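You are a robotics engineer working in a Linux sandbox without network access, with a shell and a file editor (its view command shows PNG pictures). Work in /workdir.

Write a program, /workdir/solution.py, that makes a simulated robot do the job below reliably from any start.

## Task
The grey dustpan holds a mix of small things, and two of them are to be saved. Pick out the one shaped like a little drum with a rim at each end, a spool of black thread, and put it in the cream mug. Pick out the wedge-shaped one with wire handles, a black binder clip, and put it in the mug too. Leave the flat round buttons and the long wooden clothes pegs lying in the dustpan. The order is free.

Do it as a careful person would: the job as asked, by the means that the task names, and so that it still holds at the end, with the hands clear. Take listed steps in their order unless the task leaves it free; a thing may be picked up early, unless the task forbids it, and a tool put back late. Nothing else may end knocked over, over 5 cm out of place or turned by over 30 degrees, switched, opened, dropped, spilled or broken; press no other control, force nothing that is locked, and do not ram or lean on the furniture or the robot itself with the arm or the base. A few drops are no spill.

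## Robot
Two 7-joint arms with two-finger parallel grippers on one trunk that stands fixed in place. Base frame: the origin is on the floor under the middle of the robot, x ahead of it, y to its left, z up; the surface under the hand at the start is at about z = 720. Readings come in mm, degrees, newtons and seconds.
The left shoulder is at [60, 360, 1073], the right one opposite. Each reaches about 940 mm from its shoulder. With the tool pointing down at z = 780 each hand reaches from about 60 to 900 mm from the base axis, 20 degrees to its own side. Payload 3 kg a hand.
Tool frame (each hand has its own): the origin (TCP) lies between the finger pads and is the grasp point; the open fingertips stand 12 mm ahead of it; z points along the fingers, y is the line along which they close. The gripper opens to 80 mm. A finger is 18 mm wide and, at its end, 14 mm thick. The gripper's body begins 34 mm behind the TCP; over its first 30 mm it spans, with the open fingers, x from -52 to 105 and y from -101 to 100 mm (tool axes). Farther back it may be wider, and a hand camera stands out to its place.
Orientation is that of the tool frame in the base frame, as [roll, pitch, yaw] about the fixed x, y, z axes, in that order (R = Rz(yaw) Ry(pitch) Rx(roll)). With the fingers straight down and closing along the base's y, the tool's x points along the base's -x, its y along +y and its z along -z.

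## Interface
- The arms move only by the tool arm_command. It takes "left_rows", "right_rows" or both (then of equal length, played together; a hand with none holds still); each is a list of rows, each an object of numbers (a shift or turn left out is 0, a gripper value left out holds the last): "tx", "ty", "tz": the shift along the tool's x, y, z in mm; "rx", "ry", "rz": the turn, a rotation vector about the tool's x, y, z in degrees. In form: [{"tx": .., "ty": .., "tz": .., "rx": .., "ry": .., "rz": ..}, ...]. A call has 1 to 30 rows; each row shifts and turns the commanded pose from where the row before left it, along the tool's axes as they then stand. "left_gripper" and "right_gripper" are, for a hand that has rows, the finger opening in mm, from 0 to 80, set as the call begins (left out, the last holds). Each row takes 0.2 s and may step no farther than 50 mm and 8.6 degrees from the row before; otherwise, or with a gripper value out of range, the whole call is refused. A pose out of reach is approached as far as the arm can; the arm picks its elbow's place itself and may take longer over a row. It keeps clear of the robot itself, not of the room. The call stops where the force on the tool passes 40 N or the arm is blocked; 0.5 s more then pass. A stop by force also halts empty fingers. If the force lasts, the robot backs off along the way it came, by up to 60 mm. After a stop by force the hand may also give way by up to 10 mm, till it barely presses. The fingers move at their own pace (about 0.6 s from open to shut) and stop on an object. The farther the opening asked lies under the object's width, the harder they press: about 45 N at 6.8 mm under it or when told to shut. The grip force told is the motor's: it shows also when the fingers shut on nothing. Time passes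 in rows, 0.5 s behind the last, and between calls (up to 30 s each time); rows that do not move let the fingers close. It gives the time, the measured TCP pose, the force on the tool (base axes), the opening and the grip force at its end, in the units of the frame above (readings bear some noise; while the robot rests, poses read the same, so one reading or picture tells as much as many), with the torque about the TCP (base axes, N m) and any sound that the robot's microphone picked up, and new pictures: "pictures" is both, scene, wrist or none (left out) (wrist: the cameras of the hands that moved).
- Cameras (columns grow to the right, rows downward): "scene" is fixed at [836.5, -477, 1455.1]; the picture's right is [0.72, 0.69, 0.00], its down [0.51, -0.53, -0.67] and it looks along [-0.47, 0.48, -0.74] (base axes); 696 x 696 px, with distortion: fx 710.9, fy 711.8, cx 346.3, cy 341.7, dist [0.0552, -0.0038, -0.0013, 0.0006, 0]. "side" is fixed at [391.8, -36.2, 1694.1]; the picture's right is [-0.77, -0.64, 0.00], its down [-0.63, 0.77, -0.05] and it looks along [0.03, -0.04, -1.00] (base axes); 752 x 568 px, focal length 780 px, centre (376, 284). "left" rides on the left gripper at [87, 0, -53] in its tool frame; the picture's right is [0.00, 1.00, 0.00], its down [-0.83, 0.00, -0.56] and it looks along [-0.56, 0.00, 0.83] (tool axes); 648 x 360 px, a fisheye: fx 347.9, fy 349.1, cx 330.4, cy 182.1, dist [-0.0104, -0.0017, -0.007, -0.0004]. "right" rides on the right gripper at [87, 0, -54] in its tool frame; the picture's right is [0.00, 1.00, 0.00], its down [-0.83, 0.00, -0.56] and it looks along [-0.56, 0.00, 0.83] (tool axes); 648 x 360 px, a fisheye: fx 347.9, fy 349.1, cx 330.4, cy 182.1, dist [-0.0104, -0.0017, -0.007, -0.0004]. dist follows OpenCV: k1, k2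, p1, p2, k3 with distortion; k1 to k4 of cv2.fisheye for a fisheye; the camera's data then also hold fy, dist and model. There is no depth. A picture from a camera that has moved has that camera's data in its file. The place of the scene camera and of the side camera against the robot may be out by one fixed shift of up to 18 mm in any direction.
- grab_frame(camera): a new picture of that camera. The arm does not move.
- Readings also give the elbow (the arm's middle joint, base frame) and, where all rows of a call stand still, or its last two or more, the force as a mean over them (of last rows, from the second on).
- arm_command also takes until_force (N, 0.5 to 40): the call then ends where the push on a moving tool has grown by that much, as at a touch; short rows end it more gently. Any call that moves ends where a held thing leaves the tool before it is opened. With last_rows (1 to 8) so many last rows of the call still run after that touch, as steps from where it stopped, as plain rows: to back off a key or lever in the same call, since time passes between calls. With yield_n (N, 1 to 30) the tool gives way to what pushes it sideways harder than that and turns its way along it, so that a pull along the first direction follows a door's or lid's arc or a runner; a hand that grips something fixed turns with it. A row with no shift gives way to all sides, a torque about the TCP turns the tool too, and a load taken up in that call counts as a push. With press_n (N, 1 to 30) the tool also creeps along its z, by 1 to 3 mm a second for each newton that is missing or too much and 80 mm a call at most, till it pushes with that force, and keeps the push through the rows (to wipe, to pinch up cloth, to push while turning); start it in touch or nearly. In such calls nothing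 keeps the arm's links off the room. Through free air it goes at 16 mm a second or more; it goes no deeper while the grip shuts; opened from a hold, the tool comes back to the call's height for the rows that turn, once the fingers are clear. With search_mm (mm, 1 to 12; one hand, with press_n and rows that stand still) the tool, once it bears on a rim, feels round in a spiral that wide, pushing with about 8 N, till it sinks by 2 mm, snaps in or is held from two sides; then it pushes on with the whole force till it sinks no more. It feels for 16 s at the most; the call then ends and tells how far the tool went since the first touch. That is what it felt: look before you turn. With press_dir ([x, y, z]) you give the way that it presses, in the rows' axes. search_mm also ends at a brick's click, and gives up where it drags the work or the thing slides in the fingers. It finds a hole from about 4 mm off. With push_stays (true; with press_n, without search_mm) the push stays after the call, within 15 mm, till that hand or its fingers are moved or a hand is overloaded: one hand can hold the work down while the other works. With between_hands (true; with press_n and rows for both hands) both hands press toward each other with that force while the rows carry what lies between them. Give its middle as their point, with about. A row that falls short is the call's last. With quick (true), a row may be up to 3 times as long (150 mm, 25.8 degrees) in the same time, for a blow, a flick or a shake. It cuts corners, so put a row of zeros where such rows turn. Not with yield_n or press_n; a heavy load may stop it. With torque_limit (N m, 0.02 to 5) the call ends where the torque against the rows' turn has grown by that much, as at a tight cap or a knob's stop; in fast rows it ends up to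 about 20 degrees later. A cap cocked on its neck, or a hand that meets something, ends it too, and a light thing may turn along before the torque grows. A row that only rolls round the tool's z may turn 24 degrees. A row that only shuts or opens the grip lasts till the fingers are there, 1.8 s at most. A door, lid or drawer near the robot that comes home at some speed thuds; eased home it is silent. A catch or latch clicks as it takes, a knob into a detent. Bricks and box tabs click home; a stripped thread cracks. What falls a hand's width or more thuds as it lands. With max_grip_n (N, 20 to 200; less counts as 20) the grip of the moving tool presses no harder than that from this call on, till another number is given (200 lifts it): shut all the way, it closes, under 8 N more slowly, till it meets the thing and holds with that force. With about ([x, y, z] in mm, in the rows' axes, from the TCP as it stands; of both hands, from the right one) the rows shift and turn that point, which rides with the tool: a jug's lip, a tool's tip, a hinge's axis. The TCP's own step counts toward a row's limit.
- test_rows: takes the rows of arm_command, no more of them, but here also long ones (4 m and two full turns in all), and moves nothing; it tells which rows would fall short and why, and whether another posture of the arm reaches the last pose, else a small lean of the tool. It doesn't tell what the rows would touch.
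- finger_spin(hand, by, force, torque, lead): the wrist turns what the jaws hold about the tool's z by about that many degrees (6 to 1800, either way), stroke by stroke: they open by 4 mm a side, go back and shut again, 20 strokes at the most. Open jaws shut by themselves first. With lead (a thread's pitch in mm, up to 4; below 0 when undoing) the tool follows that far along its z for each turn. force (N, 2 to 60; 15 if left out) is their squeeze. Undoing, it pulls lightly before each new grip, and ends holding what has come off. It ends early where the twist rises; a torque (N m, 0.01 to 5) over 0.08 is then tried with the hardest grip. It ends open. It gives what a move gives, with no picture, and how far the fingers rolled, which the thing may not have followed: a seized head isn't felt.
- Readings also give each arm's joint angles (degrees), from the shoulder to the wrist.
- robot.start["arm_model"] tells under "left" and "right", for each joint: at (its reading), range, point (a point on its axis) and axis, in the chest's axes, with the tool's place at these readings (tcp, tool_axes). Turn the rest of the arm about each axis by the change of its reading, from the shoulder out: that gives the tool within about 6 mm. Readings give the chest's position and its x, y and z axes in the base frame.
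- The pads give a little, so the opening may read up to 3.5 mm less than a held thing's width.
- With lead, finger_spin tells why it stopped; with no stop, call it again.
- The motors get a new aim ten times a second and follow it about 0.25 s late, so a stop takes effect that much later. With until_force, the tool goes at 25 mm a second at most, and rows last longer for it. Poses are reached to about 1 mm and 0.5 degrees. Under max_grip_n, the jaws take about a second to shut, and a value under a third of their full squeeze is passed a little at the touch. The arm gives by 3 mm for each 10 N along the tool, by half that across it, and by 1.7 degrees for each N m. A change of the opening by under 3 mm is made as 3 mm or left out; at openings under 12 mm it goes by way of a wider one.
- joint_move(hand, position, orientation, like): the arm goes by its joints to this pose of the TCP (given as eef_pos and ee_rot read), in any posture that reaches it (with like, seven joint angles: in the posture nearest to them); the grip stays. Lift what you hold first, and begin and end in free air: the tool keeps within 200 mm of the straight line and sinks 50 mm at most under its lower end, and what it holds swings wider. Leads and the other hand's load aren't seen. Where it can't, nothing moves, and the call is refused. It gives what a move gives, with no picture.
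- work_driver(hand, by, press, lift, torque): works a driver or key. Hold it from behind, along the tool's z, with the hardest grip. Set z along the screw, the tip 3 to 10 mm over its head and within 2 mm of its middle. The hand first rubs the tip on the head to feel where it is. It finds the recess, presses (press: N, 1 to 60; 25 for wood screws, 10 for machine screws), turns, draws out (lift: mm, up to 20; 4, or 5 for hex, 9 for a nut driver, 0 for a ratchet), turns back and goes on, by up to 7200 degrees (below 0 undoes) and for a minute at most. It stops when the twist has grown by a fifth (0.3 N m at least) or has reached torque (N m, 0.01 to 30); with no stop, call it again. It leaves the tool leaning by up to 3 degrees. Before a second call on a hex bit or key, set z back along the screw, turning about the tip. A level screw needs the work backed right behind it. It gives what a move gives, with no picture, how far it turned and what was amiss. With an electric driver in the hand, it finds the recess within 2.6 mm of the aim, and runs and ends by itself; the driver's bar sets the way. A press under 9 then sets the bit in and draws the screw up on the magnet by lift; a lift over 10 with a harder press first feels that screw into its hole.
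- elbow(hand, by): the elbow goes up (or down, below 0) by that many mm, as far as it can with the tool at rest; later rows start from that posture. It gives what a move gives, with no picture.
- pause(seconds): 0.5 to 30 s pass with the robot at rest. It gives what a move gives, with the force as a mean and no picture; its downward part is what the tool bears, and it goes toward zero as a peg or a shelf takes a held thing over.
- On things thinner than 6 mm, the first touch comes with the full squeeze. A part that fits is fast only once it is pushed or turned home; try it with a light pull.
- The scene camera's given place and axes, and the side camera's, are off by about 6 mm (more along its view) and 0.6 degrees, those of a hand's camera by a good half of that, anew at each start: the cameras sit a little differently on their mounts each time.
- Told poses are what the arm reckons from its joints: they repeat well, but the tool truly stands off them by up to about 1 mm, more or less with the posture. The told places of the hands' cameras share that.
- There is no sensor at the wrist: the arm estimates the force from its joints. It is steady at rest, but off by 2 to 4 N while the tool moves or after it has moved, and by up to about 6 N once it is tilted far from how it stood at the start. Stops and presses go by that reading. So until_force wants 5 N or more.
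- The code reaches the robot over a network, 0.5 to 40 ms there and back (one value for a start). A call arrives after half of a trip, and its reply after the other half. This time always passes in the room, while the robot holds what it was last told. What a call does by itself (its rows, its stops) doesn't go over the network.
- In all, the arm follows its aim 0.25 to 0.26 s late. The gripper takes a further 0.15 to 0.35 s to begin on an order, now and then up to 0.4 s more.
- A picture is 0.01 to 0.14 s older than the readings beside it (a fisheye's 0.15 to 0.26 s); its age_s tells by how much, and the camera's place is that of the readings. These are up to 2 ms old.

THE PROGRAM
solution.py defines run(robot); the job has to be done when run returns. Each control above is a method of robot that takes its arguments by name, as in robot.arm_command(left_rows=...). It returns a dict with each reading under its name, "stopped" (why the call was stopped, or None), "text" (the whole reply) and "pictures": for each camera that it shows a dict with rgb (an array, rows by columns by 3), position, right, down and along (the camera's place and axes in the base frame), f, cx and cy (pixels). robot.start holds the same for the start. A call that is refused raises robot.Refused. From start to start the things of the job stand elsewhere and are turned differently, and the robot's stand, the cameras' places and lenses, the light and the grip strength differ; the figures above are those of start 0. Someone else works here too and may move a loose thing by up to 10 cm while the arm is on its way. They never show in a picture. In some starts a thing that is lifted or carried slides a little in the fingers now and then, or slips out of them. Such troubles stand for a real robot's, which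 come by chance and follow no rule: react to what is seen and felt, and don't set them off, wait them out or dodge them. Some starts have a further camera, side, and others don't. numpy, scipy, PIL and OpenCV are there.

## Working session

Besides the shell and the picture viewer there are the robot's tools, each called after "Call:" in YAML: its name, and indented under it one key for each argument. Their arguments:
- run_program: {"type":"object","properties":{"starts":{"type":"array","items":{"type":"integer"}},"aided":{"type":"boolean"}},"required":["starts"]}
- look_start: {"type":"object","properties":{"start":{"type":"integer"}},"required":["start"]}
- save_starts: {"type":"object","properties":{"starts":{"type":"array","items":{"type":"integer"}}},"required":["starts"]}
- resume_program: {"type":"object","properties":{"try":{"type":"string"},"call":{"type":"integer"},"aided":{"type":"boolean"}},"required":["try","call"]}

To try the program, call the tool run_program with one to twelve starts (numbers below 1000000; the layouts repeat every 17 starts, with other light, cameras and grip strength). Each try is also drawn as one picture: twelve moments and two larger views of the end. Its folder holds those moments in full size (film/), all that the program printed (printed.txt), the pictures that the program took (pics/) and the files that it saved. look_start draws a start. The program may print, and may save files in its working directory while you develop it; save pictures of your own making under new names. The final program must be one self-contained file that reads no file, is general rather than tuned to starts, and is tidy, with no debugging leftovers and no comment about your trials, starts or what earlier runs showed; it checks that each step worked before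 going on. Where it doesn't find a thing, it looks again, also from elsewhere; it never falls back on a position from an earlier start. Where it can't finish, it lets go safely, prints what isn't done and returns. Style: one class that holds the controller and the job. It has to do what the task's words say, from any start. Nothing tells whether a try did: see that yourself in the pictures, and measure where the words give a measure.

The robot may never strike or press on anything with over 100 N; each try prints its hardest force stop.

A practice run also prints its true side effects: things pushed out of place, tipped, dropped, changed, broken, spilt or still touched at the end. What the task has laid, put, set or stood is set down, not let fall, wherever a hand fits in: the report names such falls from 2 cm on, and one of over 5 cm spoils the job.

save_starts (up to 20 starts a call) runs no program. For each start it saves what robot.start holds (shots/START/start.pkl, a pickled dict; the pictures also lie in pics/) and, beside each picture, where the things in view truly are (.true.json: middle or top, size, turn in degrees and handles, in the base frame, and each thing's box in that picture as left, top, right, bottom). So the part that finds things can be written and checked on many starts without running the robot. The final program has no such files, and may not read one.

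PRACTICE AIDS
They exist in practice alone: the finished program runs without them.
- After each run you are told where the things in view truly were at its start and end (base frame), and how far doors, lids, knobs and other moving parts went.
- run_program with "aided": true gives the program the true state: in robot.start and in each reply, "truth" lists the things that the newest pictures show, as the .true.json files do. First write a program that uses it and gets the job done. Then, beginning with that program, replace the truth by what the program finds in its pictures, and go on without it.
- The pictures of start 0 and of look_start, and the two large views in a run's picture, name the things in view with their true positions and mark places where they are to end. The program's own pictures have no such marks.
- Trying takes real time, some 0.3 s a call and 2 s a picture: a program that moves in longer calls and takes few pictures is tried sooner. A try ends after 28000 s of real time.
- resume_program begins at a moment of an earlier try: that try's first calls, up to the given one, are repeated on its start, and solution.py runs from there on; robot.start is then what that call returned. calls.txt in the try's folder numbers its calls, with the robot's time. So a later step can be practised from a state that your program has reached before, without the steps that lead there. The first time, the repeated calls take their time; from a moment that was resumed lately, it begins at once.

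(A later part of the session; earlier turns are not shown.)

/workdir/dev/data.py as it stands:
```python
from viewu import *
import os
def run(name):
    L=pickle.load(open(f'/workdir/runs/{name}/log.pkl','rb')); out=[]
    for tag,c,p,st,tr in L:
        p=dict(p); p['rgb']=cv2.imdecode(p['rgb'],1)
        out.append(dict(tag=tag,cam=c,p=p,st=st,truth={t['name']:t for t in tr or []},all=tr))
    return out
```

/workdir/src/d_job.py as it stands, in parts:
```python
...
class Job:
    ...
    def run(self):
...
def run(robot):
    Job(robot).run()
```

```bash
cd /workdir && cat src/c_vision.py
```

```text
# ---------------------------------------------------------------- pictures

def make_view(picture, tcp, axes, gap, load=None):
    """A hand camera's picture as brightness, warmth and tint, with the fingers and their load masked."""
    rgb = cv2.GaussianBlur(picture["rgb"].astype(np.float32), (0, 0), 0.6) + 4
    red, green, blue = cv2.split(np.log(rgb))
    warmth = cv2.GaussianBlur(red - blue, (0, 0), 0.8)
    tint = cv2.GaussianBlur(green - (red + blue) / 2, (0, 0), 0.8)
    if (warmth > 0.9).mean() > 0.1:
        warmth -= np.clip(0.6 * (np.median(warmth[warmth > 0.9]) - 1.3), -0.12, 0.12)
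    view = SimpleNamespace(
        eye=np.array(picture["position"], float),
        axes=np.array([picture["right"], picture["down"], picture["along"]], float).T,
        focal=np.array([picture["f"], picture["fy"]]), centre=np.array([picture["cx"], picture["cy"]]),
        dist=np.array(picture["dist"], float), tcp=tcp, tool=axes, gap=gap)
    clear, fingers = np.ones(warmth.shape, np.float32), finger_points(gap)
    for points in (fingers[fingers[:, 1] >= 0], fingers[fingers[:, 1] <= 0], load):
        if points is not None:
            cv2.fillConvexPoly(clear, cv2.convexHull(np.int32(project(view, tcp + points @ axes.T))), 0)
    view.layers = np.dstack([np.log(rgb.mean(2)), warmth, tint, cv2.erode(clear, np.ones((31, 31)))])
    return view


def lens_gain(view, angle):
    return np.polyval([*view.dist[3::-1], 1.0], angle * angle)


def project(view, points):
    local = (points - view.eye) @ view.axes
    radius = np.hypot(local[..., 0], local[..., 1]) + 1e-9
    angle = np.minimum(np.arctan2(radius, local[..., 2]), 1.4)
    return local[..., :2] * (angle * lens_gain(view, angle) / radius)[..., None] * view.focal + view.centre


def sample(view, points):
    """Brightness, warmth, tint and visibility of the picture where a grid of points shows."""
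    pixels = project(view, points).astype(np.float32)
    layers = cv2.remap(view.layers, pixels, None, cv2.INTER_LINEAR, borderMode=cv2.BORDER_REPLICATE)
    inside = ((pixels > 1) & (pixels < np.array(view.layers.shape[1::-1]) - 2)).all(-1)
    rays = view.eye - points
    steep = rays[..., 2] > 0.45 * np.linalg.norm(rays, axis=-1)
    return layers[..., 0], layers[..., 1], layers[..., 2], inside & steep & (layers[..., 3] > 0.5)


def camera_mount(view):
    """The camera's place in the tool frame that puts the edges of the dark pads where they show."""
    outline = np.array(PAD_OUTLINE) + [0, view.gap / 2, 0]
    line = np.concatenate([np.linspace(a, b, 12)[1:-1] for a, b in zip(outline, outline[1:])])
    along = np.repeat(np.diff(outline, axis=0), 10, axis=0)
    outward = np.cross(along / np.linalg.norm(along, axis=1, keepdims=True), [-1, 0, 0])
    mount = told = (view.eye - view.tcp) @ view.tool
    for step, band in ((1.2, 1.2), (0.25, 0.6)):
        trials = mount + step * box(*[range(-8, 9)] * 3)
        contrast = 0
        for side, out in product((-1, 1), repeat=2):
            points = (line + out * band * outward) * [1, side, 1] + told - trials[:, None]
            contrast = contrast + out * sample(view, view.tcp + points @ view.tool.T)[0].mean(1) / 2
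        mount = trials[contrast.argmax()]
    return mount if contrast.max() > 0.3 else None


def ramp(value, low, high):
    return np.clip((value - low) / (high - low), 0, 1)


def edge_field(images, blur, soft):
    """Edge direction as a doubled angle; the length nears 1 for steps well over soft."""
    xx = yy = xy = 0
    for image in images:
        image = cv2.GaussianBlur(image, (0, 0), blur)
        dx, dy = (cv2.Sobel(image, cv2.CV_32F, *d, scale=0.3 * (blur + 0.6)) for d in ((1, 0), (0, 1)))
        xx, yy, xy = xx + dx * dx, yy + dy * dy, xy + dx * dy
    return np.dstack([xx - yy, 2 * xy]) / (xx + yy + soft * soft)[..., None]


def features(view, cells, z, pixel, span):
    """Edges and the three paints, as seen on a level grid; and where the view shows the grid."""
    bright, warmth, _, seen = sample(view, at_height(cells, z))
    middle = at_height(cells[len(cells) // 2, len(cells) // 2], z)
    grain = np.linalg.norm(middle - view.eye) / view.focal[0] / pixel
    edges = edge_field([bright, 0.35 * warmth], max(0.7, 0.6 * grain), 0.1)
    ground_bright, ground_warmth = (
        cv2.medianBlur(np.clip(40 * layer, 0, 255).astype(np.uint8), min(span | 1, 151)) / np.float32(40)
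        for layer in (bright, warmth))
    black = np.maximum(ramp(ground_bright - bright, 0.05, 0.45) * ramp(warmth, 0.9, 0.6),
                       ramp(ground_warmth - warmth, 0.4, 0.7) * ramp(warmth, 0.55, 0.35) * ramp(bright - ground_bright, 0.6, 0.2))
    pale = ramp(warmth, 0.2, 0.35) * ramp(warmth, 1.1, 0.85) * (1 - black)
    return np.dstack([edges, black, pale, ramp(warmth, 0.7, 0.4)]) * seen[..., None], seen


def drawing(shape, foot, yaw, eye, z, pixel, half):
    """The shape standing at foot as it shows from eye on the level z, as weights on the features."""
    canvas = np.zeros((2 * half + 1, 2 * half + 1, 4), np.uint8)
    canvas[..., 3] = 128
    axes = turn(z=yaw)
    parts = [(foot + corners @ axes.T - eye, paint, shade) for corners, paint, shade in shape.parts]
    for rays, paint, shade in sorted(parts, key=lambda part: -np.linalg.norm(part[0].mean(0))):
        outline = (eye[:2] + rays[:, :2] * (z - eye[2]) / rays[:, 2:] - foot[:2]) / pixel + half
        colour = [255 * (paint == k) for k in (BLACK, PALE, GREY)] + [shade]
        cv2.fillConvexPoly(canvas, cv2.convexHull(np.rint(16 * outline).astype(np.int32)), colour,
                           cv2.LINE_AA, 4)
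    canvas = canvas.astype(np.float32) / 255
    edges = edge_field([canvas[..., 3]], 0.7, 0.2)
    paints = canvas[..., :3]
    body = (paints.sum(2) > 0.1).astype(np.uint8)
    around = (cv2.dilate(body, np.ones((2 * (half // 6) + 1,) * 2)) - body)[..., None]
    areas = paints.sum((0, 1))
    used = areas > 0.05 * areas.sum()
    colours = (paints / (areas + 1e-6) - around / around.sum()) * used / used.sum()
    return np.dstack([0.7 * edges / np.hypot(*edges.T).sum(), 0.3 * colours]).astype(np.float32)


def peak_offset(before, top, after):
    curve = before + after - 2 * top
    return float(np.clip((before - after) / (2 * curve), -1, 1)) if curve < 0 else 0.0


def peak(scores):
    """The top of a score map and its offset from the map's middle, in cells along x and y."""
    _, top, _, (u, v) = cv2.minMaxLoc(scores[1:-1, 1:-1])
    fine = [peak_offset(*scores[v + 1, u:u + 3]), peak_offset(*scores[v:v + 3, u + 1])]
    return top, np.array([u, v]) + 1 + fine - len(scores) // 2


def match(views, shape, foot, reach, yaws, pixel):
    """The best place and yaw of a shape within reach of foot, by all the views together.

    The score is the share of the drawing that the pictures bear out; shown tells in how many
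    views' worth the shape can be seen there.
    """
    z, steps = foot[2] + shape.level, int(np.ceil(reach / pixel)) + 1
    points = foot + np.vstack([shape.points @ turn(z=yaw).T for yaw in range(0, 360, 45)])
    scores = np.zeros((len(yaws), 2 * steps + 1, 2 * steps + 1), np.float32)
    shown = np.zeros_like(scores[0])
    for view in views:
        if not sample(view, at_height(grid(foot, reach + 20, reach / 4 + 5), z))[3].any():
            continue
        rays = points - view.eye
        outline = view.eye[:2] + rays[:, :2] * (z - view.eye[2]) / rays[:, 2:] - foot[:2]
        half = int(1.15 * min(np.abs(outline).max(), 260) / pixel) + 3
        image, seen = features(view, grid(foot, (half + steps) * pixel, pixel), z, pixel, half * 3 // 2)
        image, spread = np.float32(image), 0
        for score, yaw in zip(scores, yaws):
            weights = drawing(shape, foot, yaw, view.eye, z, pixel, half)
            score += cv2.matchTemplate(image, weights, cv2.TM_CCORR)
            spread = spread + np.hypot(weights[..., 0], weights[..., 1])
        shown += cv2.matchTemplate(np.float32(seen), spread / spread.sum(), cv2.TM_CCORR)
    scores /= np.maximum(shown, 0.6 * len(views))
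    tops = scores[:, 1:-1, 1:-1].max((1, 2))
    best = int(tops.argmax())
    top, offset = peak(scores[best])
    yaw = yaws[best]
    if 0 < best < len(yaws) - 1:
        yaw += (yaws[1] - yaws[0]) * peak_offset(*tops[best - 1:best + 2])
    return SimpleNamespace(shape=shape, foot=foot + [*(offset * pixel), 0], yaw=yaw, score=top,
                           shown=float(shown[steps, steps]))


def refine(views, thing, z):
    """Fit a thing that stands on the level z more finely, in each view by itself, and average."""
    shape = thing.shape
    spacing = shape.yaws[1] - shape.yaws[0] if len(shape.yaws) > 1 else 0
    yaws = thing.yaw + 0.35 * spacing * np.arange(-2, 3) if spacing else shape.yaws
    fits = [match([view], shape, at_height(thing.foot, z), 3.5 * shape.pixel, yaws, 0.45 * shape.pixel)
            for view in views]
    weights = np.array([fit.shown for fit in fits]) + 1e-6
    foot, yaw, score = (np.average([vars(fit)[key] for fit in fits], 0, weights) for key in ("foot", "yaw", "score"))
    return altered(thing, foot=foot, yaw=yaw, score=score * min(1, weights.sum() / (0.6 * len(views))))


def scan(views, name, centre, half, pan):
    """The best fit of a thing, however it rests, in each tile of a square; the best first."""
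    reach, fits = min(half, SEARCH_REACH[name]), []
    count = int(np.ceil(half / reach))
    for offset in product(reach * np.arange(1 - count, count, 2), repeat=2):
        middle = np.asarray(centre[:2]) + offset
        foot = at_height(middle, ground(pan, middle) if name in (SPOOL, CLIP) else TABLE_Z)
        fits += [match(views, shape, foot, reach, shape.yaws, shape.pixel) for shape in SHAPES[name]]
    return sorted(fits, key=lambda fit: -fit.score)


def identify(views, name, centre, half, things, mirages=()):
    """The thing as the views show it within half of the centre, or None.

    The small things aren't sought in the mug, nor where a close look has shown them not to be.
    """
    pan, mug = things.get(PAN), things.get(MUG)
    fits = scan(views, name, centre, half, pan)
    if name in (PAN, MUG):
        fit = refine(views, fits[0], TABLE_Z)
        return fit if fit.score > LEAST_SCORE[name] else None
    fits = [fit for fit in fits if all(distance(fit.foot, place) > 12 for place in mirages)
            and (mug is None or distance(fit.foot, mug.foot) > MUG_OUTER + 3)]
    fits = [refine(views, fit, ground(pan, fit.foot)) for fit in fits[:6]]
    for fit in sorted(fits, key=lambda fit: -fit.score):
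        if fit.score > LEAST_SCORE[name] and (name == SPOOL or not identify(views, SPOOL, fit.foot, 18, things)):
            return fit
    return None


def confirm(view, thing):
    """The thing, fitted anew, if the view shows it still at its place; else None."""
    seen = refine([view], thing, thing.foot[2])
    return seen if seen.score > STILL_THERE[thing.shape.name] else None


def mug_content(view, mug):
    """Areas of wood colour and of sharp detail that show on the mug's floor."""
    cells, z = grid(mug.foot, MUG_OUTER, 1.0), TABLE_Z + MUG_FLOOR + 12
    bright, warmth, _, seen = sample(view, at_height(cells, z))
    at_rim = cells + (view.eye[:2] - cells) * (TABLE_Z + MUG_HEIGHT - z) / (view.eye[2] - z)
    radius = np.linalg.norm(cells - mug.foot[:2], axis=-1)
    inside = seen & (np.linalg.norm(at_rim - mug.foot[:2], axis=-1) < MUG_INNER - 4)
    if not inside.any():
        return 0, 0
    wood = inside & (warmth > np.percentile(warmth[inside], 40) + 0.22)
    detail = inside & (radius < MUG_INNER - 9) & (np.hypot(*edge_field([bright], 0.8, 0.25).T).T > 0.5)
    return int(wood.sum()), int(detail.sum())


def shows_in_mug(view, mug, name):
    wood, detail = mug_content(view, mug)
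    return wood > 40 if name == SPOOL else detail > 40


# ---------------------------------------------------------------- height maps

def pan_heights(pan, xy):
    """The dustpan's height over the table at these places, and where its tray lies."""
    x, y = np.moveaxis((xy - pan.foot[:2]) @ turn(z=pan.yaw)[:2, :2], -1, 0)
    tray = (x > -108) & (x < 110) & (np.abs(y) < 124)
    heights = np.select(
        [tray & (x > 94), tray & (np.abs(y) > 118), tray, (x >= 110) & (x < 237) & (np.abs(y) < 15)],
        [PAN_WALL, np.interp(x, [-98, 55], [PAN_FLOOR, PAN_WALL]),
         np.interp(x, [-108, -62], [0, PAN_FLOOR]), np.interp(x, [110, 237], [54, 66])])
    return heights, tray


def ground(pan, place):
    """The level that a small thing stands on at this place."""
    heights, tray = pan_heights(pan, np.asarray(place)[:2]) if pan else (0, False)
    return TABLE_Z + (min(float(heights), PAN_FLOOR) if tray else 0)


def footprint(cells, outlines):
    """The cells that the convex outlines cover."""
    mask = np.zeros(cells.shape[:2], np.uint8)
    for outline in outlines:
        corners = np.rint(16 * (outline[:, :2] - cells[0, 0]) / MAP_STEP).astype(np.int32)
        cv2.fillConvexPoly(mask, cv2.convexHull(corners), 1, cv2.LINE_8, 4)
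    return mask


def clutter_votes(view, cells, tray, things):
    """Where the view shows something over the ground (1), bare ground (-9) or neither (0)."""
    z = TABLE_Z + 2
    bright, warmth, tint, seen = sample(view, at_height(cells, z))
    other = warmth < 0.85
    if (tray & seen).any():
        coloured = np.hypot(warmth - np.median(warmth[tray & seen]),
                            2 * (tint - np.median(tint[tray & seen]))) > 0.2
        dark = cv2.morphologyEx(bright, cv2.MORPH_BLACKHAT, np.ones((15, 15))) > 0.45
        other = np.where(tray, coloured | dark, other)
    outlines = []
    for thing in things:
        for corners, _, _ in thing.shape.parts:
            if thing.shape.name != PAN or corners[:, 2].max() > PAN_FLOOR:
                rays = placed(thing, corners) - view.eye
                outlines.append(view.eye + rays * (z - view.eye[2]) / rays[:, 2:])
    hidden = footprint(cells, outlines) | cv2.morphologyEx(np.uint8(tray), cv2.MORPH_GRADIENT, np.ones((2, 2)))
    return np.float32(np.where(other, 1, -9) * (seen & (cv2.dilate(hidden, np.ones((4, 4))) == 0)))


def height_map(views, centre, things, target):
    """How high everything but the target stands around the centre: known shapes, the rest carved out."""
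    cells = grid(centre, 240, MAP_STEP)
    heights, tray = pan_heights(things[PAN], cells)
    levels = np.array([2, PEG_HEIGHT, 25, 40, 55, 70, 85])
    votes = np.zeros((len(levels), *tray.shape), np.float32)
    for view in views:
        shown = clutter_votes(view, cells, tray, things.values())
        nadir = (view.eye[:2] - cells[0, 0]) / MAP_STEP
        for total, level in zip(votes, levels):
            scale = 1 - (level - levels[0]) / (view.eye[2] - TABLE_Z)
            total += cv2.warpAffine(shown, np.column_stack([scale * np.eye(2), (1 - scale) * nadir]),
                                    tray.shape, flags=cv2.INTER_NEAREST)
    filled = np.cumprod(votes >= np.where(levels > PEG_HEIGHT, 2, 1)[:, None, None], axis=0).sum(0)
    clutter = cv2.morphologyEx(np.float32(np.r_[0, levels[1:], MUG_HEIGHT][filled]), cv2.MORPH_OPEN,
                               np.ones((3, 3)))
    heights = np.maximum(heights, np.where(tray, (clutter > 0) * (PAN_FLOOR + PEG_HEIGHT), clutter))
    for name, thing in things.items():
        if name not in (PAN, target):
            for corners, _, _ in thing.shape.parts:
                part = placed(thing, corners)
                heights = np.maximum(heights, footprint(cells, [part]) * (part[:, 2].max() - TABLE_Z))
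    layers = [cv2.dilate(np.float32(TABLE_Z + heights), cv2.getStructuringElement(cv2.MORPH_ELLIPSE, (k, k)))
              for k in (1, 3, 5, 7)]
    return SimpleNamespace(cells=cells, layers=np.array(layers))


def collisions(terrain, points):
    """How many of the points lie under the map, with it widened by none, one, two and three cells."""
    index = np.rint((points[:, :2] - terrain.cells[0, 0]) / MAP_STEP).astype(int)
    u, v = np.clip(index, 0, len(terrain.cells) - 1).T
    return (terrain.layers[:, v, u] > points[:, 2]).sum(1)


def crowding(terrain, points):
    """A cost for how near the points come to anything; infinite within one cell."""
    return [0, 1.5, 7, np.inf, np.inf][np.count_nonzero(collisions(terrain, points))]


def choose_grasp(hand, thing, terrain, failed=()):
    """The best way for the hand to take the thing from above, unlike those that failed, or None."""
    grasps = []
    for (x, tips, yaws, width, cost), spare in product(thing.shape.grips, (7, 4)):
        points = np.vstack([hand_points(width + 2 * spare), finger_points(width + 4)])
        for yaw, pitch in product(yaws, (0, 12, -12, 24, -24)):
            point = placed(thing, np.array([x, 0, tips]))
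            yaw, swing = wrist_yaw(hand, point, thing.yaw + yaw)
            offsets = points @ tool_down(yaw, pitch).T
            tcp = point - [0, 0, offsets[:, 2].min()]
            if reaches(hand, tcp, yaw, pitch):
                awkward = 0.15 * abs(pitch) + 0.005 * (swing + abs(yaw - heading(hand, tcp)))
                tried = sum(distance(g.tcp, tcp) < 12 and abs((g.yaw - yaw + 90) % 180 - 90) < 25 for g in failed)
                grasps.append(SimpleNamespace(
                    hand=hand, tcp=tcp, yaw=yaw, pitch=pitch, width=width, opening=width + 2 * spare,
                    cost=cost + awkward + (7 - spare) + 8 * tried + crowding(terrain, tcp + offsets)))
    return min((g for g in grasps if g.cost < np.inf), key=lambda g: g.cost, default=None)


def choose_drag(hand, thing, terrain):
    """The best way to slide a hemmed-in thing by its top to where it can be grasped, or None."""
    body, fingers = placed(thing, thing.shape.points) + [0, 0, 2], hand_points(0)
    top = thing.foot + [0, 0, thing.shape.height]
    drags, touching = [], collisions(terrain, body)[0]
    for way, length in product(range(0, 360, 20), (15, 30, 45)):
        direction = turn(z=way)[:, 0]
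        path = np.linspace(0, length, 6)[:, None] * direction
        if any(collisions(terrain, body + shift)[0] > touching for shift in path):
            continue
        grasp = choose_grasp(hand, altered(thing, foot=thing.foot + path[-1]), terrain)
        for yaw, pitch, ahead in product(range(0, 360, 45), (0, 20, -20), (0, 6)) if grasp else ():
            yaw = wrist_yaw(hand, top, thing.yaw + yaw)[0]
            offsets = fingers @ tool_down(yaw, pitch).T
            tcp = top + ahead * direction - offsets[offsets[:, 2] < offsets[:, 2].min() + 1].mean(0)
            if all(reaches(hand, tcp + shift, yaw, pitch) for shift in (path[0], path[-1])):
                cost = max(crowding(terrain, tcp + offsets + shift) for shift in path[::2])
                drags.append(SimpleNamespace(
                    hand=hand, tcp=tcp, yaw=yaw, pitch=pitch, shift=path[-1],
                    cost=cost + grasp.cost + 0.1 * length + 0.1 * abs(pitch) + 0.2 * ahead))
    return min((d for d in drags if d.cost < np.inf), key=lambda d: d.cost, default=None)


def choose_release(held, mug):
    """The lowest pose with the held thing in the middle of the mug's mouth, or None if out of reach."""
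    other = "left" if held.hand == "right" else "right"
    rim = mug.foot + [0, 0, MUG_HEIGHT]
    nearest = stretch(held.hand, rim) <= stretch(other, rim)
    yaw = heading(held.hand, rim)
    for pitch in (0, 8, 16, 24, 32) if nearest else (0, 8, 16):
        axes = tool_down(yaw, pitch)
        body = held.points @ axes.T
        middle = 0.8 * np.array(cv2.minEnclosingCircle(np.float32(body[:, :2]))[0]) + 0.2 * body[:, :2].mean(0)
        points = np.vstack([body, hand_points(held.width + 6) @ axes.T]) - [*middle, 0]
        over_rim = np.hypot(*points[:, :2].T) > MUG_INNER - 2
        tcp = rim + [*-middle, 3 - points[over_rim, 2].min()]
        if reaches(held.hand, tcp, yaw, pitch):
            return SimpleNamespace(tcp=tcp, yaw=yaw, pitch=pitch)
    return None


def free_spot(terrain, near):
    """A place near the given one that both hands reach, with room for a thing and a hand; or None."""
    heights = terrain.layers[0] - TABLE_Z
    room = np.minimum(*(cv2.distanceTransform(np.uint8(heights < limit), cv2.DIST_L2, 3) * MAP_STEP / wanted
                        for limit, wanted in ((PAN_FLOOR + 1, 70), (40, 140))))
    spots = [(min(room[v, u], 1) - 0.0005 * distance(terrain.cells[v, u], near), *terrain.cells[v, u])
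             for v, u in product(range(45, len(room) - 45, 5), repeat=2)
             if room[v, u] > 0.6
             and all(stretch(hand, at_height(terrain.cells[v, u], TABLE_Z)) < ARM_REACH - 30 for hand in SIDE)]
    return np.array(max(spots)[1:]) if spots else None
```

```bash
cd /workdir && cat src/d_job.py && cat dev/log_job.py
```

```text
# ---------------------------------------------------------------- the job

class Job:
    """Drives the robot and does the job. A step that doesn't work out raises RuntimeError."""

    def __init__(self, robot):
        self.robot, self.state = robot, robot.start
        self.mounts = {}        # each hand camera's place in its tool frame
        self.things = {}        # what stands on the table or in the dustpan, by name
        self.held = None        # the grasp that holds a thing
        self.last_place = None  # where the thing being worked on was last seen or let go
        self.failed = []        # grasps that didn't work
        self.mirages = []       # places that looked like the thing from afar, but not from close
        self.doubted = None     # where the thing last failed to show from right above it

    def run(self):
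        undone = [CLIP, SPOOL]
        try:
            self.survey()
            for name in (CLIP, SPOOL):
                if self.save(name):
                    undone.remove(name)
                self.free_hands()
        except (RuntimeError, self.robot.Refused) as why:
            print(f"Stopping: {why}.")
            self.free_hands()
        for hand in SIDE:
            self.park(hand)
        for name in undone:
            print(f"Not done: the {name} has not been seen in the mug.")
        if not undone:
            print("The spool and the binder clip are in the mug.")

    def save(self, name):
        """Get one thing into the mug, starting over from what is seen after each setback."""
        self.last_place, self.failed, self.mirages = self.things[PAN].foot, [], []
        for _ in range(ATTEMPTS):
            try:
                if not self.held and name not in self.things:
                    if distance(self.last_place, self.things[MUG].foot) < 150 and self.in_mug(name):
                        return True
                    if not self.search(name, self.last_place):
                        return self.in_mug(name)
                if not self.held:
                    self.pick(name)
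                if self.held:
                    self.deliver()
            except RuntimeError as why:
                print(f"Trying again: {why}.")
        return False

    # ------------------------------------------------------------ picking and placing

    def pick(self, name):
        """Take the thing, or slide it free if there is no room for the fingers."""
        thing = self.things.pop(name)
        mouth = self.things[MUG].foot + [0, 0, MUG_HEIGHT]
        hands = sorted(SIDE, key=lambda hand: (stretch(hand, thing.foot) > ARM_REACH + 20,
                                               max(stretch(hand, thing.foot), stretch(hand, mouth))))
        views = self.close_views(hands[0], thing.foot)
        expected, thing = thing.foot, identify(views, name, thing.foot, 25, self.things)
        if not thing:
            self.mirages.append(expected)
            raise RuntimeError(f"the {name} isn't where it seemed to be")
        self.last_place, self.mirages = thing.foot, []
        terrain = height_map(views, thing.foot, {**self.things, name: thing}, name)
        grasps = [choose_grasp(hand, thing, terrain, self.failed) for hand in hands]
        grasps = [(grasp.cost + 6 * rank, grasp) for rank, grasp in enumerate(grasps) if grasp]
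        if grasps:
            self.grasp(min(grasps, key=lambda ranked: ranked[0])[1], thing)
        else:
            self.drag(self.hand_for(thing.foot), thing, terrain)

    def approach(self, plan, thing, opening):
        """Come down to just over a planned pose; tell by how much the thing shows off its place there."""
        self.travel(plan.hand, at_height(plan.tcp, CARRY_Z), plan.yaw, plan.pitch, opening)
        if self.lower(plan.hand, plan.tcp + [0, 0, 45], plan.yaw, plan.pitch) > 4:
            self.failed.append(plan)
            raise RuntimeError(f"something is in the way to the {thing.shape.name}")
        seen = confirm(self.look(plan.hand), thing)
        if seen:
            return seen.foot - thing.foot
        if self.doubted is not None and distance(self.doubted, thing.foot) < 5:
            return np.zeros(3)
        self.doubted = thing.foot
        raise RuntimeError(f"the {thing.shape.name} seems to have moved")

    def grasp(self, grasp, thing):
        hand, name = grasp.hand, thing.shape.name
        tcp = grasp.tcp + self.approach(grasp, thing, grasp.opening) / 2
        if self.lower(hand, tcp, grasp.yaw, grasp.pitch) > 6:
            self.failed.append(grasp)
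            raise RuntimeError(f"the fingers met something beside the {name}")
        self.command(hand, [{}] * 8, 0, max_grip_n=GRIP_FORCE)
        if not grasp.width - 7 < self.gap(hand) < grasp.width + 3:
            self.failed.append(grasp)
            self.command(hand, [{}] * 6, grasp.opening)
            raise RuntimeError(f"the fingers missed the {name}")
        axes = tool_down(grasp.yaw, grasp.pitch)
        self.held = altered(grasp, name=name, foot=(thing.foot - grasp.tcp) @ axes,
                            points=(placed(thing, thing.shape.points) - grasp.tcp) @ axes)
        self.rise(hand)

    def drag(self, hand, thing, terrain):
        name, drag = thing.shape.name, choose_drag(hand, thing, terrain)
        if not drag:
            raise RuntimeError(f"there is no room for the fingers at the {name}")
        self.approach(drag, thing, 0)
        free = self.move(hand, drag.tcp - [0, 0, 7], step=5, until_force=5)
        if free or self.pose(hand)[0][2] > drag.tcp[2] + 6:
            raise RuntimeError(f"the top of the {name} wasn't felt")
        self.move(hand, self.pose(hand)[0] + drag.shift, step=4, press_n=3)
        self.rise(hand)

    def deliver(self):
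        """Let the held thing go in the mug's mouth, or set it down for the other hand."""
        hand, name = self.held.hand, self.held.name
        release = choose_release(self.held, self.things[MUG])
        if not release:
            self.set_down()
            return
        self.travel(hand, at_height(release.tcp, CARRY_Z), release.yaw, release.pitch)
        tcp = release.tcp + self.follow_mug(self.look(hand))
        short = self.lower(hand, tcp, release.yaw, release.pitch)
        if np.linalg.norm(self.follow_mug(self.look(hand))) > 4 or short > 35:
            raise RuntimeError(f"the {name} isn't in the mug's mouth")
        self.let_go(hand)

    def set_down(self):
        """Put the held thing on a free spot that both hands reach."""
        held = self.held
        middle = np.array([500.0, 0.0])
        spot = free_spot(height_map(self.overview(held.hand, middle), middle, self.things, None), middle)
        if spot is None:
            raise RuntimeError(f"there is no free spot for the {held.name}")
        yaw = heading(held.hand, spot)
        tcp = at_height(spot, ground(self.things[PAN], spot)) - tool_down(yaw, held.pitch) @ held.foot
        self.travel(held.hand, at_height(tcp, CARRY_Z), yaw, held.pitch)
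        if self.lower(held.hand, tcp, yaw, held.pitch) > 25:
            raise RuntimeError(f"something is under the {held.name}")
        self.let_go(held.hand)

    def let_go(self, hand):
        self.held, self.last_place = None, self.pose(hand)[0]
        gap = self.gap(hand)
        for wider in (7, 14):
            self.command(hand, [{}] * 6, gap + wider)
            if self.gap(hand) > gap + 4:
                break
        self.rise(hand)

    def free_hands(self):
        """Set down what is still held: on a free spot, or else gently on whatever is under it."""
        try:
            if self.held:
                self.set_down()
        except (RuntimeError, self.robot.Refused):
            if self.held:
                hand, self.held = self.held.hand, None
                self.lower(hand, at_height(self.pose(hand)[0], TABLE_Z))
                self.let_go(hand)

    # ------------------------------------------------------------ finding

    def survey(self):
        for spot in SEARCH_SPOTS:
            self.inspect(spot, [name for name in SHAPES if name not in self.things])
            if PAN in self.things and MUG in self.things:
                return
        raise RuntimeError("the dustpan or the mug is nowhere to be seen")

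    def inspect(self, spot, wanted):
        """Look at a spot for the wanted things and for changes in the others; tell what shows."""
        views, shown = self.overview(self.hand_for(spot), spot), []
        for name in (PAN, MUG, SPOOL, CLIP):
            known, thing = self.things.get(name), None
            if name in wanted:
                thing = identify(views, name, spot, VIEW_HALF, self.things, self.mirages)
            elif known and distance(known.foot, spot) < VIEW_HALF:
                thing = identify(views, name, known.foot, 110, self.things)
            if thing:
                self.things[name] = thing
                shown.append(name)
        return shown

    def search(self, name, near):
        """Look for a thing near a place and then all over the table."""
        spots = [near, *sorted(SEARCH_SPOTS, key=lambda spot: distance(spot, near))]
        return any(name in self.inspect(spot, [name]) for spot in spots)

    def follow_mug(self, view):
        """Check that the mug still stands where it was; tell by how little it shows off that place."""
        known = self.things[MUG]
        seen = confirm(view, known)
        if seen:
            self.things[MUG] = seen
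            return seen.foot - known.foot
        seen = identify([view], MUG, known.foot, 110, self.things)
        if seen:
            self.things[MUG] = seen
        elif not self.search(MUG, known.foot):
            raise RuntimeError("the mug is nowhere to be seen")
        raise RuntimeError("the mug has moved")

    def in_mug(self, name):
        """Look down into the mug, from a second side if need be, for the thing."""
        for swings in ((0, -45, -90, 45, 90), (-90, -135, 90, 45)):
            mouth = self.things[MUG].foot + [0, 0, MUG_HEIGHT]
            hand = self.hand_for(mouth)
            self.aim(hand, mouth, 175, swings, (-33, -28, -22, -15, -8, 0))
            view = self.look(hand)
            self.follow_mug(view)
            if shows_in_mug(view, self.things[MUG], name):
                return True
        return False

    def hand_for(self, spot):
        return self.held.hand if self.held else min(SIDE, key=lambda hand: distance(shoulder(hand), spot))

    def look(self, hand):
        """A new view from the hand's camera, whose mount is found from the first one that allows it."""
        picture = self.robot.grab_frame(camera=hand)["pictures"][hand]
        load = self.held.points if self.held else None
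        view = make_view(picture, *self.pose(hand), self.gap(hand), load)
        if self.mounts.get(hand) is None and view.gap > 45:
            self.mounts[hand] = camera_mount(view)
        if self.mounts.get(hand) is not None:
            view.eye = view.tcp + view.tool @ self.mounts[hand]
        return view

    def aim(self, hand, target, away, swings, pitches):
        """Aim the hand's camera at the target, in the first of these attitudes that is in reach."""
        for pitch, swing in product(pitches, swings):
            yaw = heading(hand, target) + swing * SIDE[hand]
            tcp = target - tool_down(yaw, pitch) @ (CAMERA_PLACE + away * CAMERA_AIM)
            if reaches(hand, tcp, yaw, pitch):
                break
        self.travel(hand, drawn_in(hand, tcp, yaw, pitch), yaw, pitch)

    def overview(self, hand, spot):
        """Two slanting views of the table around the spot."""
        views = []
        for swing in (45, -45):
            self.aim(hand, at_height(spot, TABLE_Z), 340, [swing], (-14, -7, 0))
            views.append(self.look(hand))
        return views

    def close_views(self, hand, spot):
        """Three views of the spot from around it, with the hand upright above it."""
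        views = []
        for swing in (-80, 0, 80):
            yaw = heading(hand, spot) + swing * SIDE[hand]
            self.travel(hand, drawn_in(hand, at_height(spot, CARRY_Z), yaw), yaw)
            views.append(self.look(hand))
        return views

    # ------------------------------------------------------------ moving

    def pose(self, hand):
        return np.array(self.state[f"{hand}_eef_pos"], float), turn(*self.state[f"{hand}_ee_rot"])

    def gap(self, hand):
        return self.state[f"{hand}_finger_gap"]

    def command(self, hand, rows, opening=None, **options):
        """Play rows on one arm, and notice when a held thing is lost."""
        if opening is not None:
            options[f"{hand}_gripper"] = float(opening)
        self.state = self.robot.arm_command(**{f"{hand}_rows": rows}, **options)
        stopped = self.state["stopped"]
        if self.held and stopped:
            self.state = self.robot.pause(seconds=1)
        if self.held and self.gap(self.held.hand) < 4:
            held, self.held = self.held, None
            self.last_place = self.pose(held.hand)[0]
            raise RuntimeError(f"the {held.name} slipped out of the fingers")
        return not stopped

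    def move(self, hand, tcp, yaw=None, pitch=0.0, step=40.0, **options):
        """Go straight to a pose, or to a place without turning; tell whether the way was free."""
        place, axes = self.pose(hand)
        first = attitude(hand, place, axes)
        last = first if yaw is None else np.array([wrist_yaw(hand, tcp, yaw)[0], pitch, 0.0])
        count = int(max(np.linalg.norm(tcp - place) / step, np.abs(last - first).sum() / 8)) + 1
        shift, rows = (tcp - place) / count, []
        for angles in np.linspace(first, last, count + 1)[1:]:
            twist = Rotation.from_matrix(axes.T @ tool_down(*angles)).as_rotvec(degrees=True)
            rows.append(dict(zip(ROW_KEYS, map(float, [*(shift @ axes), *twist]))))
            axes = tool_down(*angles)
        rows += [{}] * 3
        return all(self.command(hand, rows[start:start + 30], **options) for start in range(0, len(rows), 30))

    def lower(self, hand, tcp, yaw=None, pitch=0.0):
        """Come down gently and ease off at a touch; tell how far short the touch came."""
        free = self.move(hand, tcp, yaw, pitch, step=5, until_force=TOUCH_FORCE)
        reached = self.pose(hand)[0]
        if not free:
            self.move(hand, reached + [0, 0, 2])
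        return np.linalg.norm(reached - tcp)

    def rise(self, hand):
        tcp = self.pose(hand)[0]
        if tcp[2] < CARRY_Z - 3:
            self.move(hand, at_height(tcp, CARRY_Z), step=20)

    def park(self, hand):
        place = PARK * [1, SIDE[hand], 1]
        if np.linalg.norm(self.pose(hand)[0] - place) > 20:
            self.rise(hand)
            self.move(hand, place, 0.0)

    def travel(self, hand, tcp, yaw, pitch=0.0, opening=80):
        """Go to a pose by a way above everything, with the other hand out of the way."""
        self.park("left" if hand == "right" else "right")
        self.rise(hand)
        if not self.move(hand, tcp, yaw, pitch, step=30 if self.held else 45,
                         opening=None if self.held else opening):
            raise RuntimeError(f"the {hand} arm was stopped on its way")


def run(robot):
    Job(robot).run()


# ================= dev only
import pickle, time
_log=[]; _txt=open('log.txt','w'); _job=[None]
def say(*a): print('%.1f'%_job[0].state['time'],*a,file=_txt,flush=True)
def _fmt(t):
    if t is None: return 'None'
    k=[id(x) for x in SHAPES[t.shape.name]].index(id(t.shape))
    return '%s%d %s yaw %.0f score %.2f'%(t.shape.name,k,np.round(t.foot,1),t.yaw,t.score)
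def _wrap(name,show):
    f=globals()[name]
    def g(*a,**k):
        t=time.process_time(); r=f(*a,**k); say(' ',name,show(a,r),'(%.1fs)'%(time.process_time()-t)); return r
    globals()[name]=g
_ns=lambda r: None if r is None else {k:(np.round(v,1).tolist() if not isinstance(v,str) else v) for k,v in vars(r).items()}
_wrap('identify',lambda a,r:'%s views %s half %d -> %s'%(a[1],[v.n for v in a[0]],a[3],_fmt(r)))
_wrap('confirm',lambda a,r:'view %d %s -> %s'%(a[0].n,_fmt(a[1]),_fmt(r) if r else 'NONE %.2f'%refine([a[0]],a[1],a[1].foot[2]).score))
_wrap('mug_content',lambda a,r:'view %d %s'%(a[0].n,r))
_wrap('camera_mount',lambda a,r:r)
_wrap('choose_release',lambda a,r:_ns(r))
_wrap('choose_drag',lambda a,r:_ns(r))
_wrap('free_spot',lambda a,r:r)
class LogJob(Job):
    def __init__(s,robot):
        super().__init__(robot); _job[0]=s
        grab=robot.grab_frame
        class R:
            def __getattr__(_,k): return getattr(robot,k)
            def grab_frame(_,camera):
                s.reply=grab(camera=camera); return s.reply
        s.robot=R()
    def look(s,hand):
        v=super().look(hand); v.n=len(_log)
        import inspect as I
        tag=I.stack()[1].function
        p=dict(s.reply['pictures'][hand]); p['rgb']=cv2.imencode('.png',p['rgb'])[1]
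        st={k:x for k,x in s.state.items() if k not in('pictures','text','arm_model','truth')}
        st['load']=s.held.points if s.held else None; st['mount']=s.mounts.get(hand)
        st['things']={n:([id(x) for x in SHAPES[n]].index(id(t.shape)),t.foot,t.yaw) for n,t in s.things.items()}
        _log.append((tag,hand,p,st,s.reply.get('truth'))); return v
    def move(s,hand,tcp,yaw=None,pitch=0.0,step=40.0,**o):
        r=super().move(hand,tcp,yaw,pitch,step,**o); q,Q=s.pose(hand)
        ang=0 if yaw is None else np.degrees(Rotation.from_matrix(Q.T@tool_down(yaw,pitch)).magnitude())
        e=np.linalg.norm(q-tcp)
        say(hand,'move',np.round(tcp,1),None if yaw is None else round(yaw),pitch,'err %.1f %.1f'%(e,ang),'gap',s.gap(hand),'F',s.state[hand+'_contact_force'],'' if r else 'STOP',('OFF' if r and (e>3 or ang>2) else ''))
        return r
    def grasp(s,g,t):
        say('GRASP',_ns(g)); return super().grasp(g,t)
    def command(s,hand,rows,opening=None,**o):
        try: r=super().command(hand,rows,opening,**o)
        except RuntimeError as e: say('SLIP',s.pose(hand)[0]); raise
        if not any(rows): say('grip',opening,s.gap(hand),s.state[hand+'_grip_force'])
        return r
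    def run(s):
        try: super().run()
        finally:
            pickle.dump(_log,open('log.pkl','wb')); print('time %.0f pictures %d cpu %.0f'%(s.state['time'],len(_log),time.process_time()))
def run(robot): LogJob(robot).run()
```

```bash
cd /workdir && cat dev/vis.py dev/show.py dev/t8.py && ls runs
```

```text
import sys,time,os,pickle
sys.path.insert(0,'/workdir/dev')
from data import run,mont
for f in ('a_head','b_shapes','c_vision'): exec(open(f'/workdir/src/{f}.py').read())
np.set_printoptions(suppress=True,precision=2,linewidth=170)
NM={'thread spool':SPOOL,'binder clip':CLIP,'mug':MUG,'dustpan':PAN}
def mk(e,mount=None):
    h=e['cam']; st=e['st']
    v=make_view(e['p'],np.array(st[h+'_eef_pos']),turn(*st[h+'_ee_rot']),st[h+'_finger_gap'],st.get('load'))
    if mount is not None: v.eye=v.tcp+v.tool@mount
    return v
def things_of(e): return {n:SimpleNamespace(shape=SHAPES[n][k],foot=f,yaw=y,score=1) for n,(k,f,y) in e['st']['things'].items()}
def prep(name):
    L=[e for e in run(name) if e['cam'] in('left','right')]
    cal={h:camera_mount([mk(e) for e in L if e['cam']==h][0]) for h in {e['cam'] for e in L}}
    known={}
    for e in L:
        e['v']=mk(e,cal[e['cam']]); known=known|e['truth']; e['known']=known
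    return L,cal
def tfoot(t):
    c=np.array(t['centre'],float); a=np.radians(t['yaw']); u=np.array([np.cos(a),np.sin(a),0]); c[2]=t['foot_top_z'][0]
    if t['name']=='mug': return c-19*u,t['yaw']
    if t['name']=='dustpan': return c+63*u,t['yaw']-180
    if t['name']=='binder clip' and t['tilt']<15: return c+16*np.array([u[1],-u[0],0]),t['yaw']-90
    return c,0
def overlay(e,things,half=None,scale=2):
    im=cv2.resize(e['p']['rgb'][...,::-1],None,fx=scale,fy=scale,interpolation=cv2.INTER_CUBIC); im=(255*(im/255.)**.7).astype(np.uint8)
    for t in things:
        for c,_,_ in t.shape.parts:
            uv=(project(e['v'],t.foot+c@turn(z=t.yaw).T)+.5)*scale-.5
            cv2.polylines(im,[cv2.convexHull((uv*16).astype(np.int32))],True,(0,255,0),1,cv2.LINE_AA,4)
    if half:
        u,v=project(e['v'],things[0].foot+[0,0,things[0].shape.level])*scale
        im=cv2.warpAffine(im,np.array([[1,0,half-round(u)],[0,1,half-round(v)]],float),(2*half,2*half))
    return im
def tthing(t):
    """truth -> thing"""
    n=NM[t['name']]; f,y=tfoot(t); k=0; f[2]=720 if f[2]<722 else 723.5
    if n==CLIP:
        if t['tilt']<25: f[:2]-=1.2*np.array([np.cos(np.radians(y)),np.sin(np.radians(y))])
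        elif t['foot_top_z'][1]-t['foot_top_z'][0]>45: k,y=1,t['yaw']-90
        else: k,y=2,t['yaw']-90
    if n==SPOOL and t['tilt']>45: k,y=1,t['yaw']+90
    return SimpleNamespace(shape=SHAPES[n][k],foot=f,yaw=y,score=1,k=k)
def load(name):
    L=[e for e in run(name) if e['cam'] in('left','right')]
    if 'mount' not in L[0]['st']: return prep(name)[0]
    known={}
    for e in L:
        e['v']=mk(e,e['st']['mount']); known=known|e['truth']; e['known']=known
    return L
from vis import *
# usage: show.py run:idx ...
ims=[]; C={}
for a in sys.argv[1:]:
    r,i=a.split(':')
    if r not in C: C[r]=run(r)
    e=C[r][int(i)]; im=(255*(e['p']['rgb'][...,::-1]/255.)**.8).astype(np.uint8).copy(); cv2.putText(im,a+' '+e['tag'],(2,14),0,.5,(0,255,0),1); ims.append(im)
while len(ims)%3 and len(ims)>2: ims.append(ims[0]*0)
cv2.imwrite('m.png',np.vstack([np.hstack(ims[i:i+3]) for i in range(0,len(ims),3)]))
from vis import *
rng=np.random.default_rng(0)
R={}
for r in sys.argv[1:]:
    L=load(r); cnt={}
    for i,e in enumerate(L):
        t=e['tag']; K=e['truth']
        if t=='approach' or t.startswith('hover'):
            n=min([k for k in('binder clip','thread spool') if k in K],key=lambda k:distance(K[k]['centre'],e['v'].tcp),default=None)
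            if n is None or distance(K[n]['centre'],e['v'].tcp)>30: continue
            key=n+str(tthing(K[n]).k)
        elif t in('deliver','in_mug','inside') or t[:8] in('over mug','near mug','in mouth'):
            n='mug'; K=e['known']
            if distance(tthing(K[n]).foot,e['v'].tcp)>70: continue
            key='mug '+('in' if t[:3] in('in_','ins') else 'high' if e['v'].tcp[2]>870 else 'low')
        else: continue
        cnt[key]=cnt.get(key,0)+1
        if cnt[key]>3: continue
        th=tthing(K[n]); g=refine([e['v']],altered(th,foot=th.foot+[1.5,-1.5,0]),th.foot[2]); neg=[]
        for k in range(14):
            a=rng.uniform(0,360); f=th.foot+turn(z=a)[:,0]*rng.uniform(22,70); neg.append(refine([e['v']],altered(th,foot=f),f[2]).score)
        R.setdefault(key,[]).append((g.score,max(neg),distance(g.foot,th.foot)))
for k,v in sorted(R.items()):
    v=np.array(v); print(k,'\n pos',np.sort(v[:,0]),'\n neg',np.sort(v[:,1])[::-1][:8],'\n err',np.sort(v[:,2])[::-1][:8])
002_start0
003_start0
004_start2
005_start1
005_start3
005_start4
005_start5
005_start6
005_start7
005_start8
005_start9
006_start4
007_start10
007_start11
007_start4
007_start7
```

```bash
cd /workdir/dev && python3 - <<'P'
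from vis import *
for r in ('007_start10','007_start11','007_start4','007_start7','005_start1','005_start3'):
    L=run(r)
    print(r,[(i,e['tag'],round(e['st'][e['cam']+'_eef_pos'][2]),round(e['st'][e['cam']+'_finger_gap'])) for i,e in enumerate(L) if e['cam'] in('left','right') and (e['tag'] in('deliver','in_mug','inside') or e['tag'][:8] in('over mug','near mug','in mouth'))])
P
```

```text
007_start10 []
007_start11 [(114, 'deliver', 885, 28), (115, 'deliver', 829, 28)]
007_start4 [(30, 'deliver', 885, 31), (31, 'deliver', 830, 31)]
007_start7 [(20, 'deliver', 886, 31), (21, 'deliver', 831, 31), (26, 'deliver', 885, 31), (27, 'deliver', 831, 31), (32, 'deliver', 884, 31), (33, 'deliver', 832, 31), (38, 'deliver', 885, 31), (39, 'deliver', 833, 31), (44, 'deliver', 885, 31), (45, 'deliver', 831, 31), (50, 'deliver', 884, 31), (51, 'deliver', 835, 31), (56, 'deliver', 886, 31), (57, 'deliver', 831, 31), (58, 'in_mug', 898, 80)]
005_start1 [(20, 'over mug binder clip', 884, 31), (21, 'near mug binder clip', 845, 31), (22, 'in mouth binder clip', 830, 31), (23, 'inside', 893, 36), (29, 'over mug thread spool', 884, 27), (30, 'near mug thread spool', 862, 27), (31, 'in mouth thread spool', 814, 27), (32, 'inside', 893, 32)]
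005_start3 [(16, 'over mug binder clip', 886, 31), (17, 'near mug binder clip', 845, 31), (18, 'in mouth binder clip', 830, 31), (19, 'inside', 894, 36), (25, 'over mug thread spool', 884, 27), (26, 'near mug thread spool', 862, 27), (27, 'in mouth thread spool', 814, 27), (28, 'inside', 895, 32)]
```

```bash
cd /workdir/dev && python3 show.py 005_start1:29 005_start1:30 005_start1:31 005_start1:20 005_start1:21 005_start1:22 007_start11:114 007_start11:115 007_start7:58
```

```text
(no output)
```

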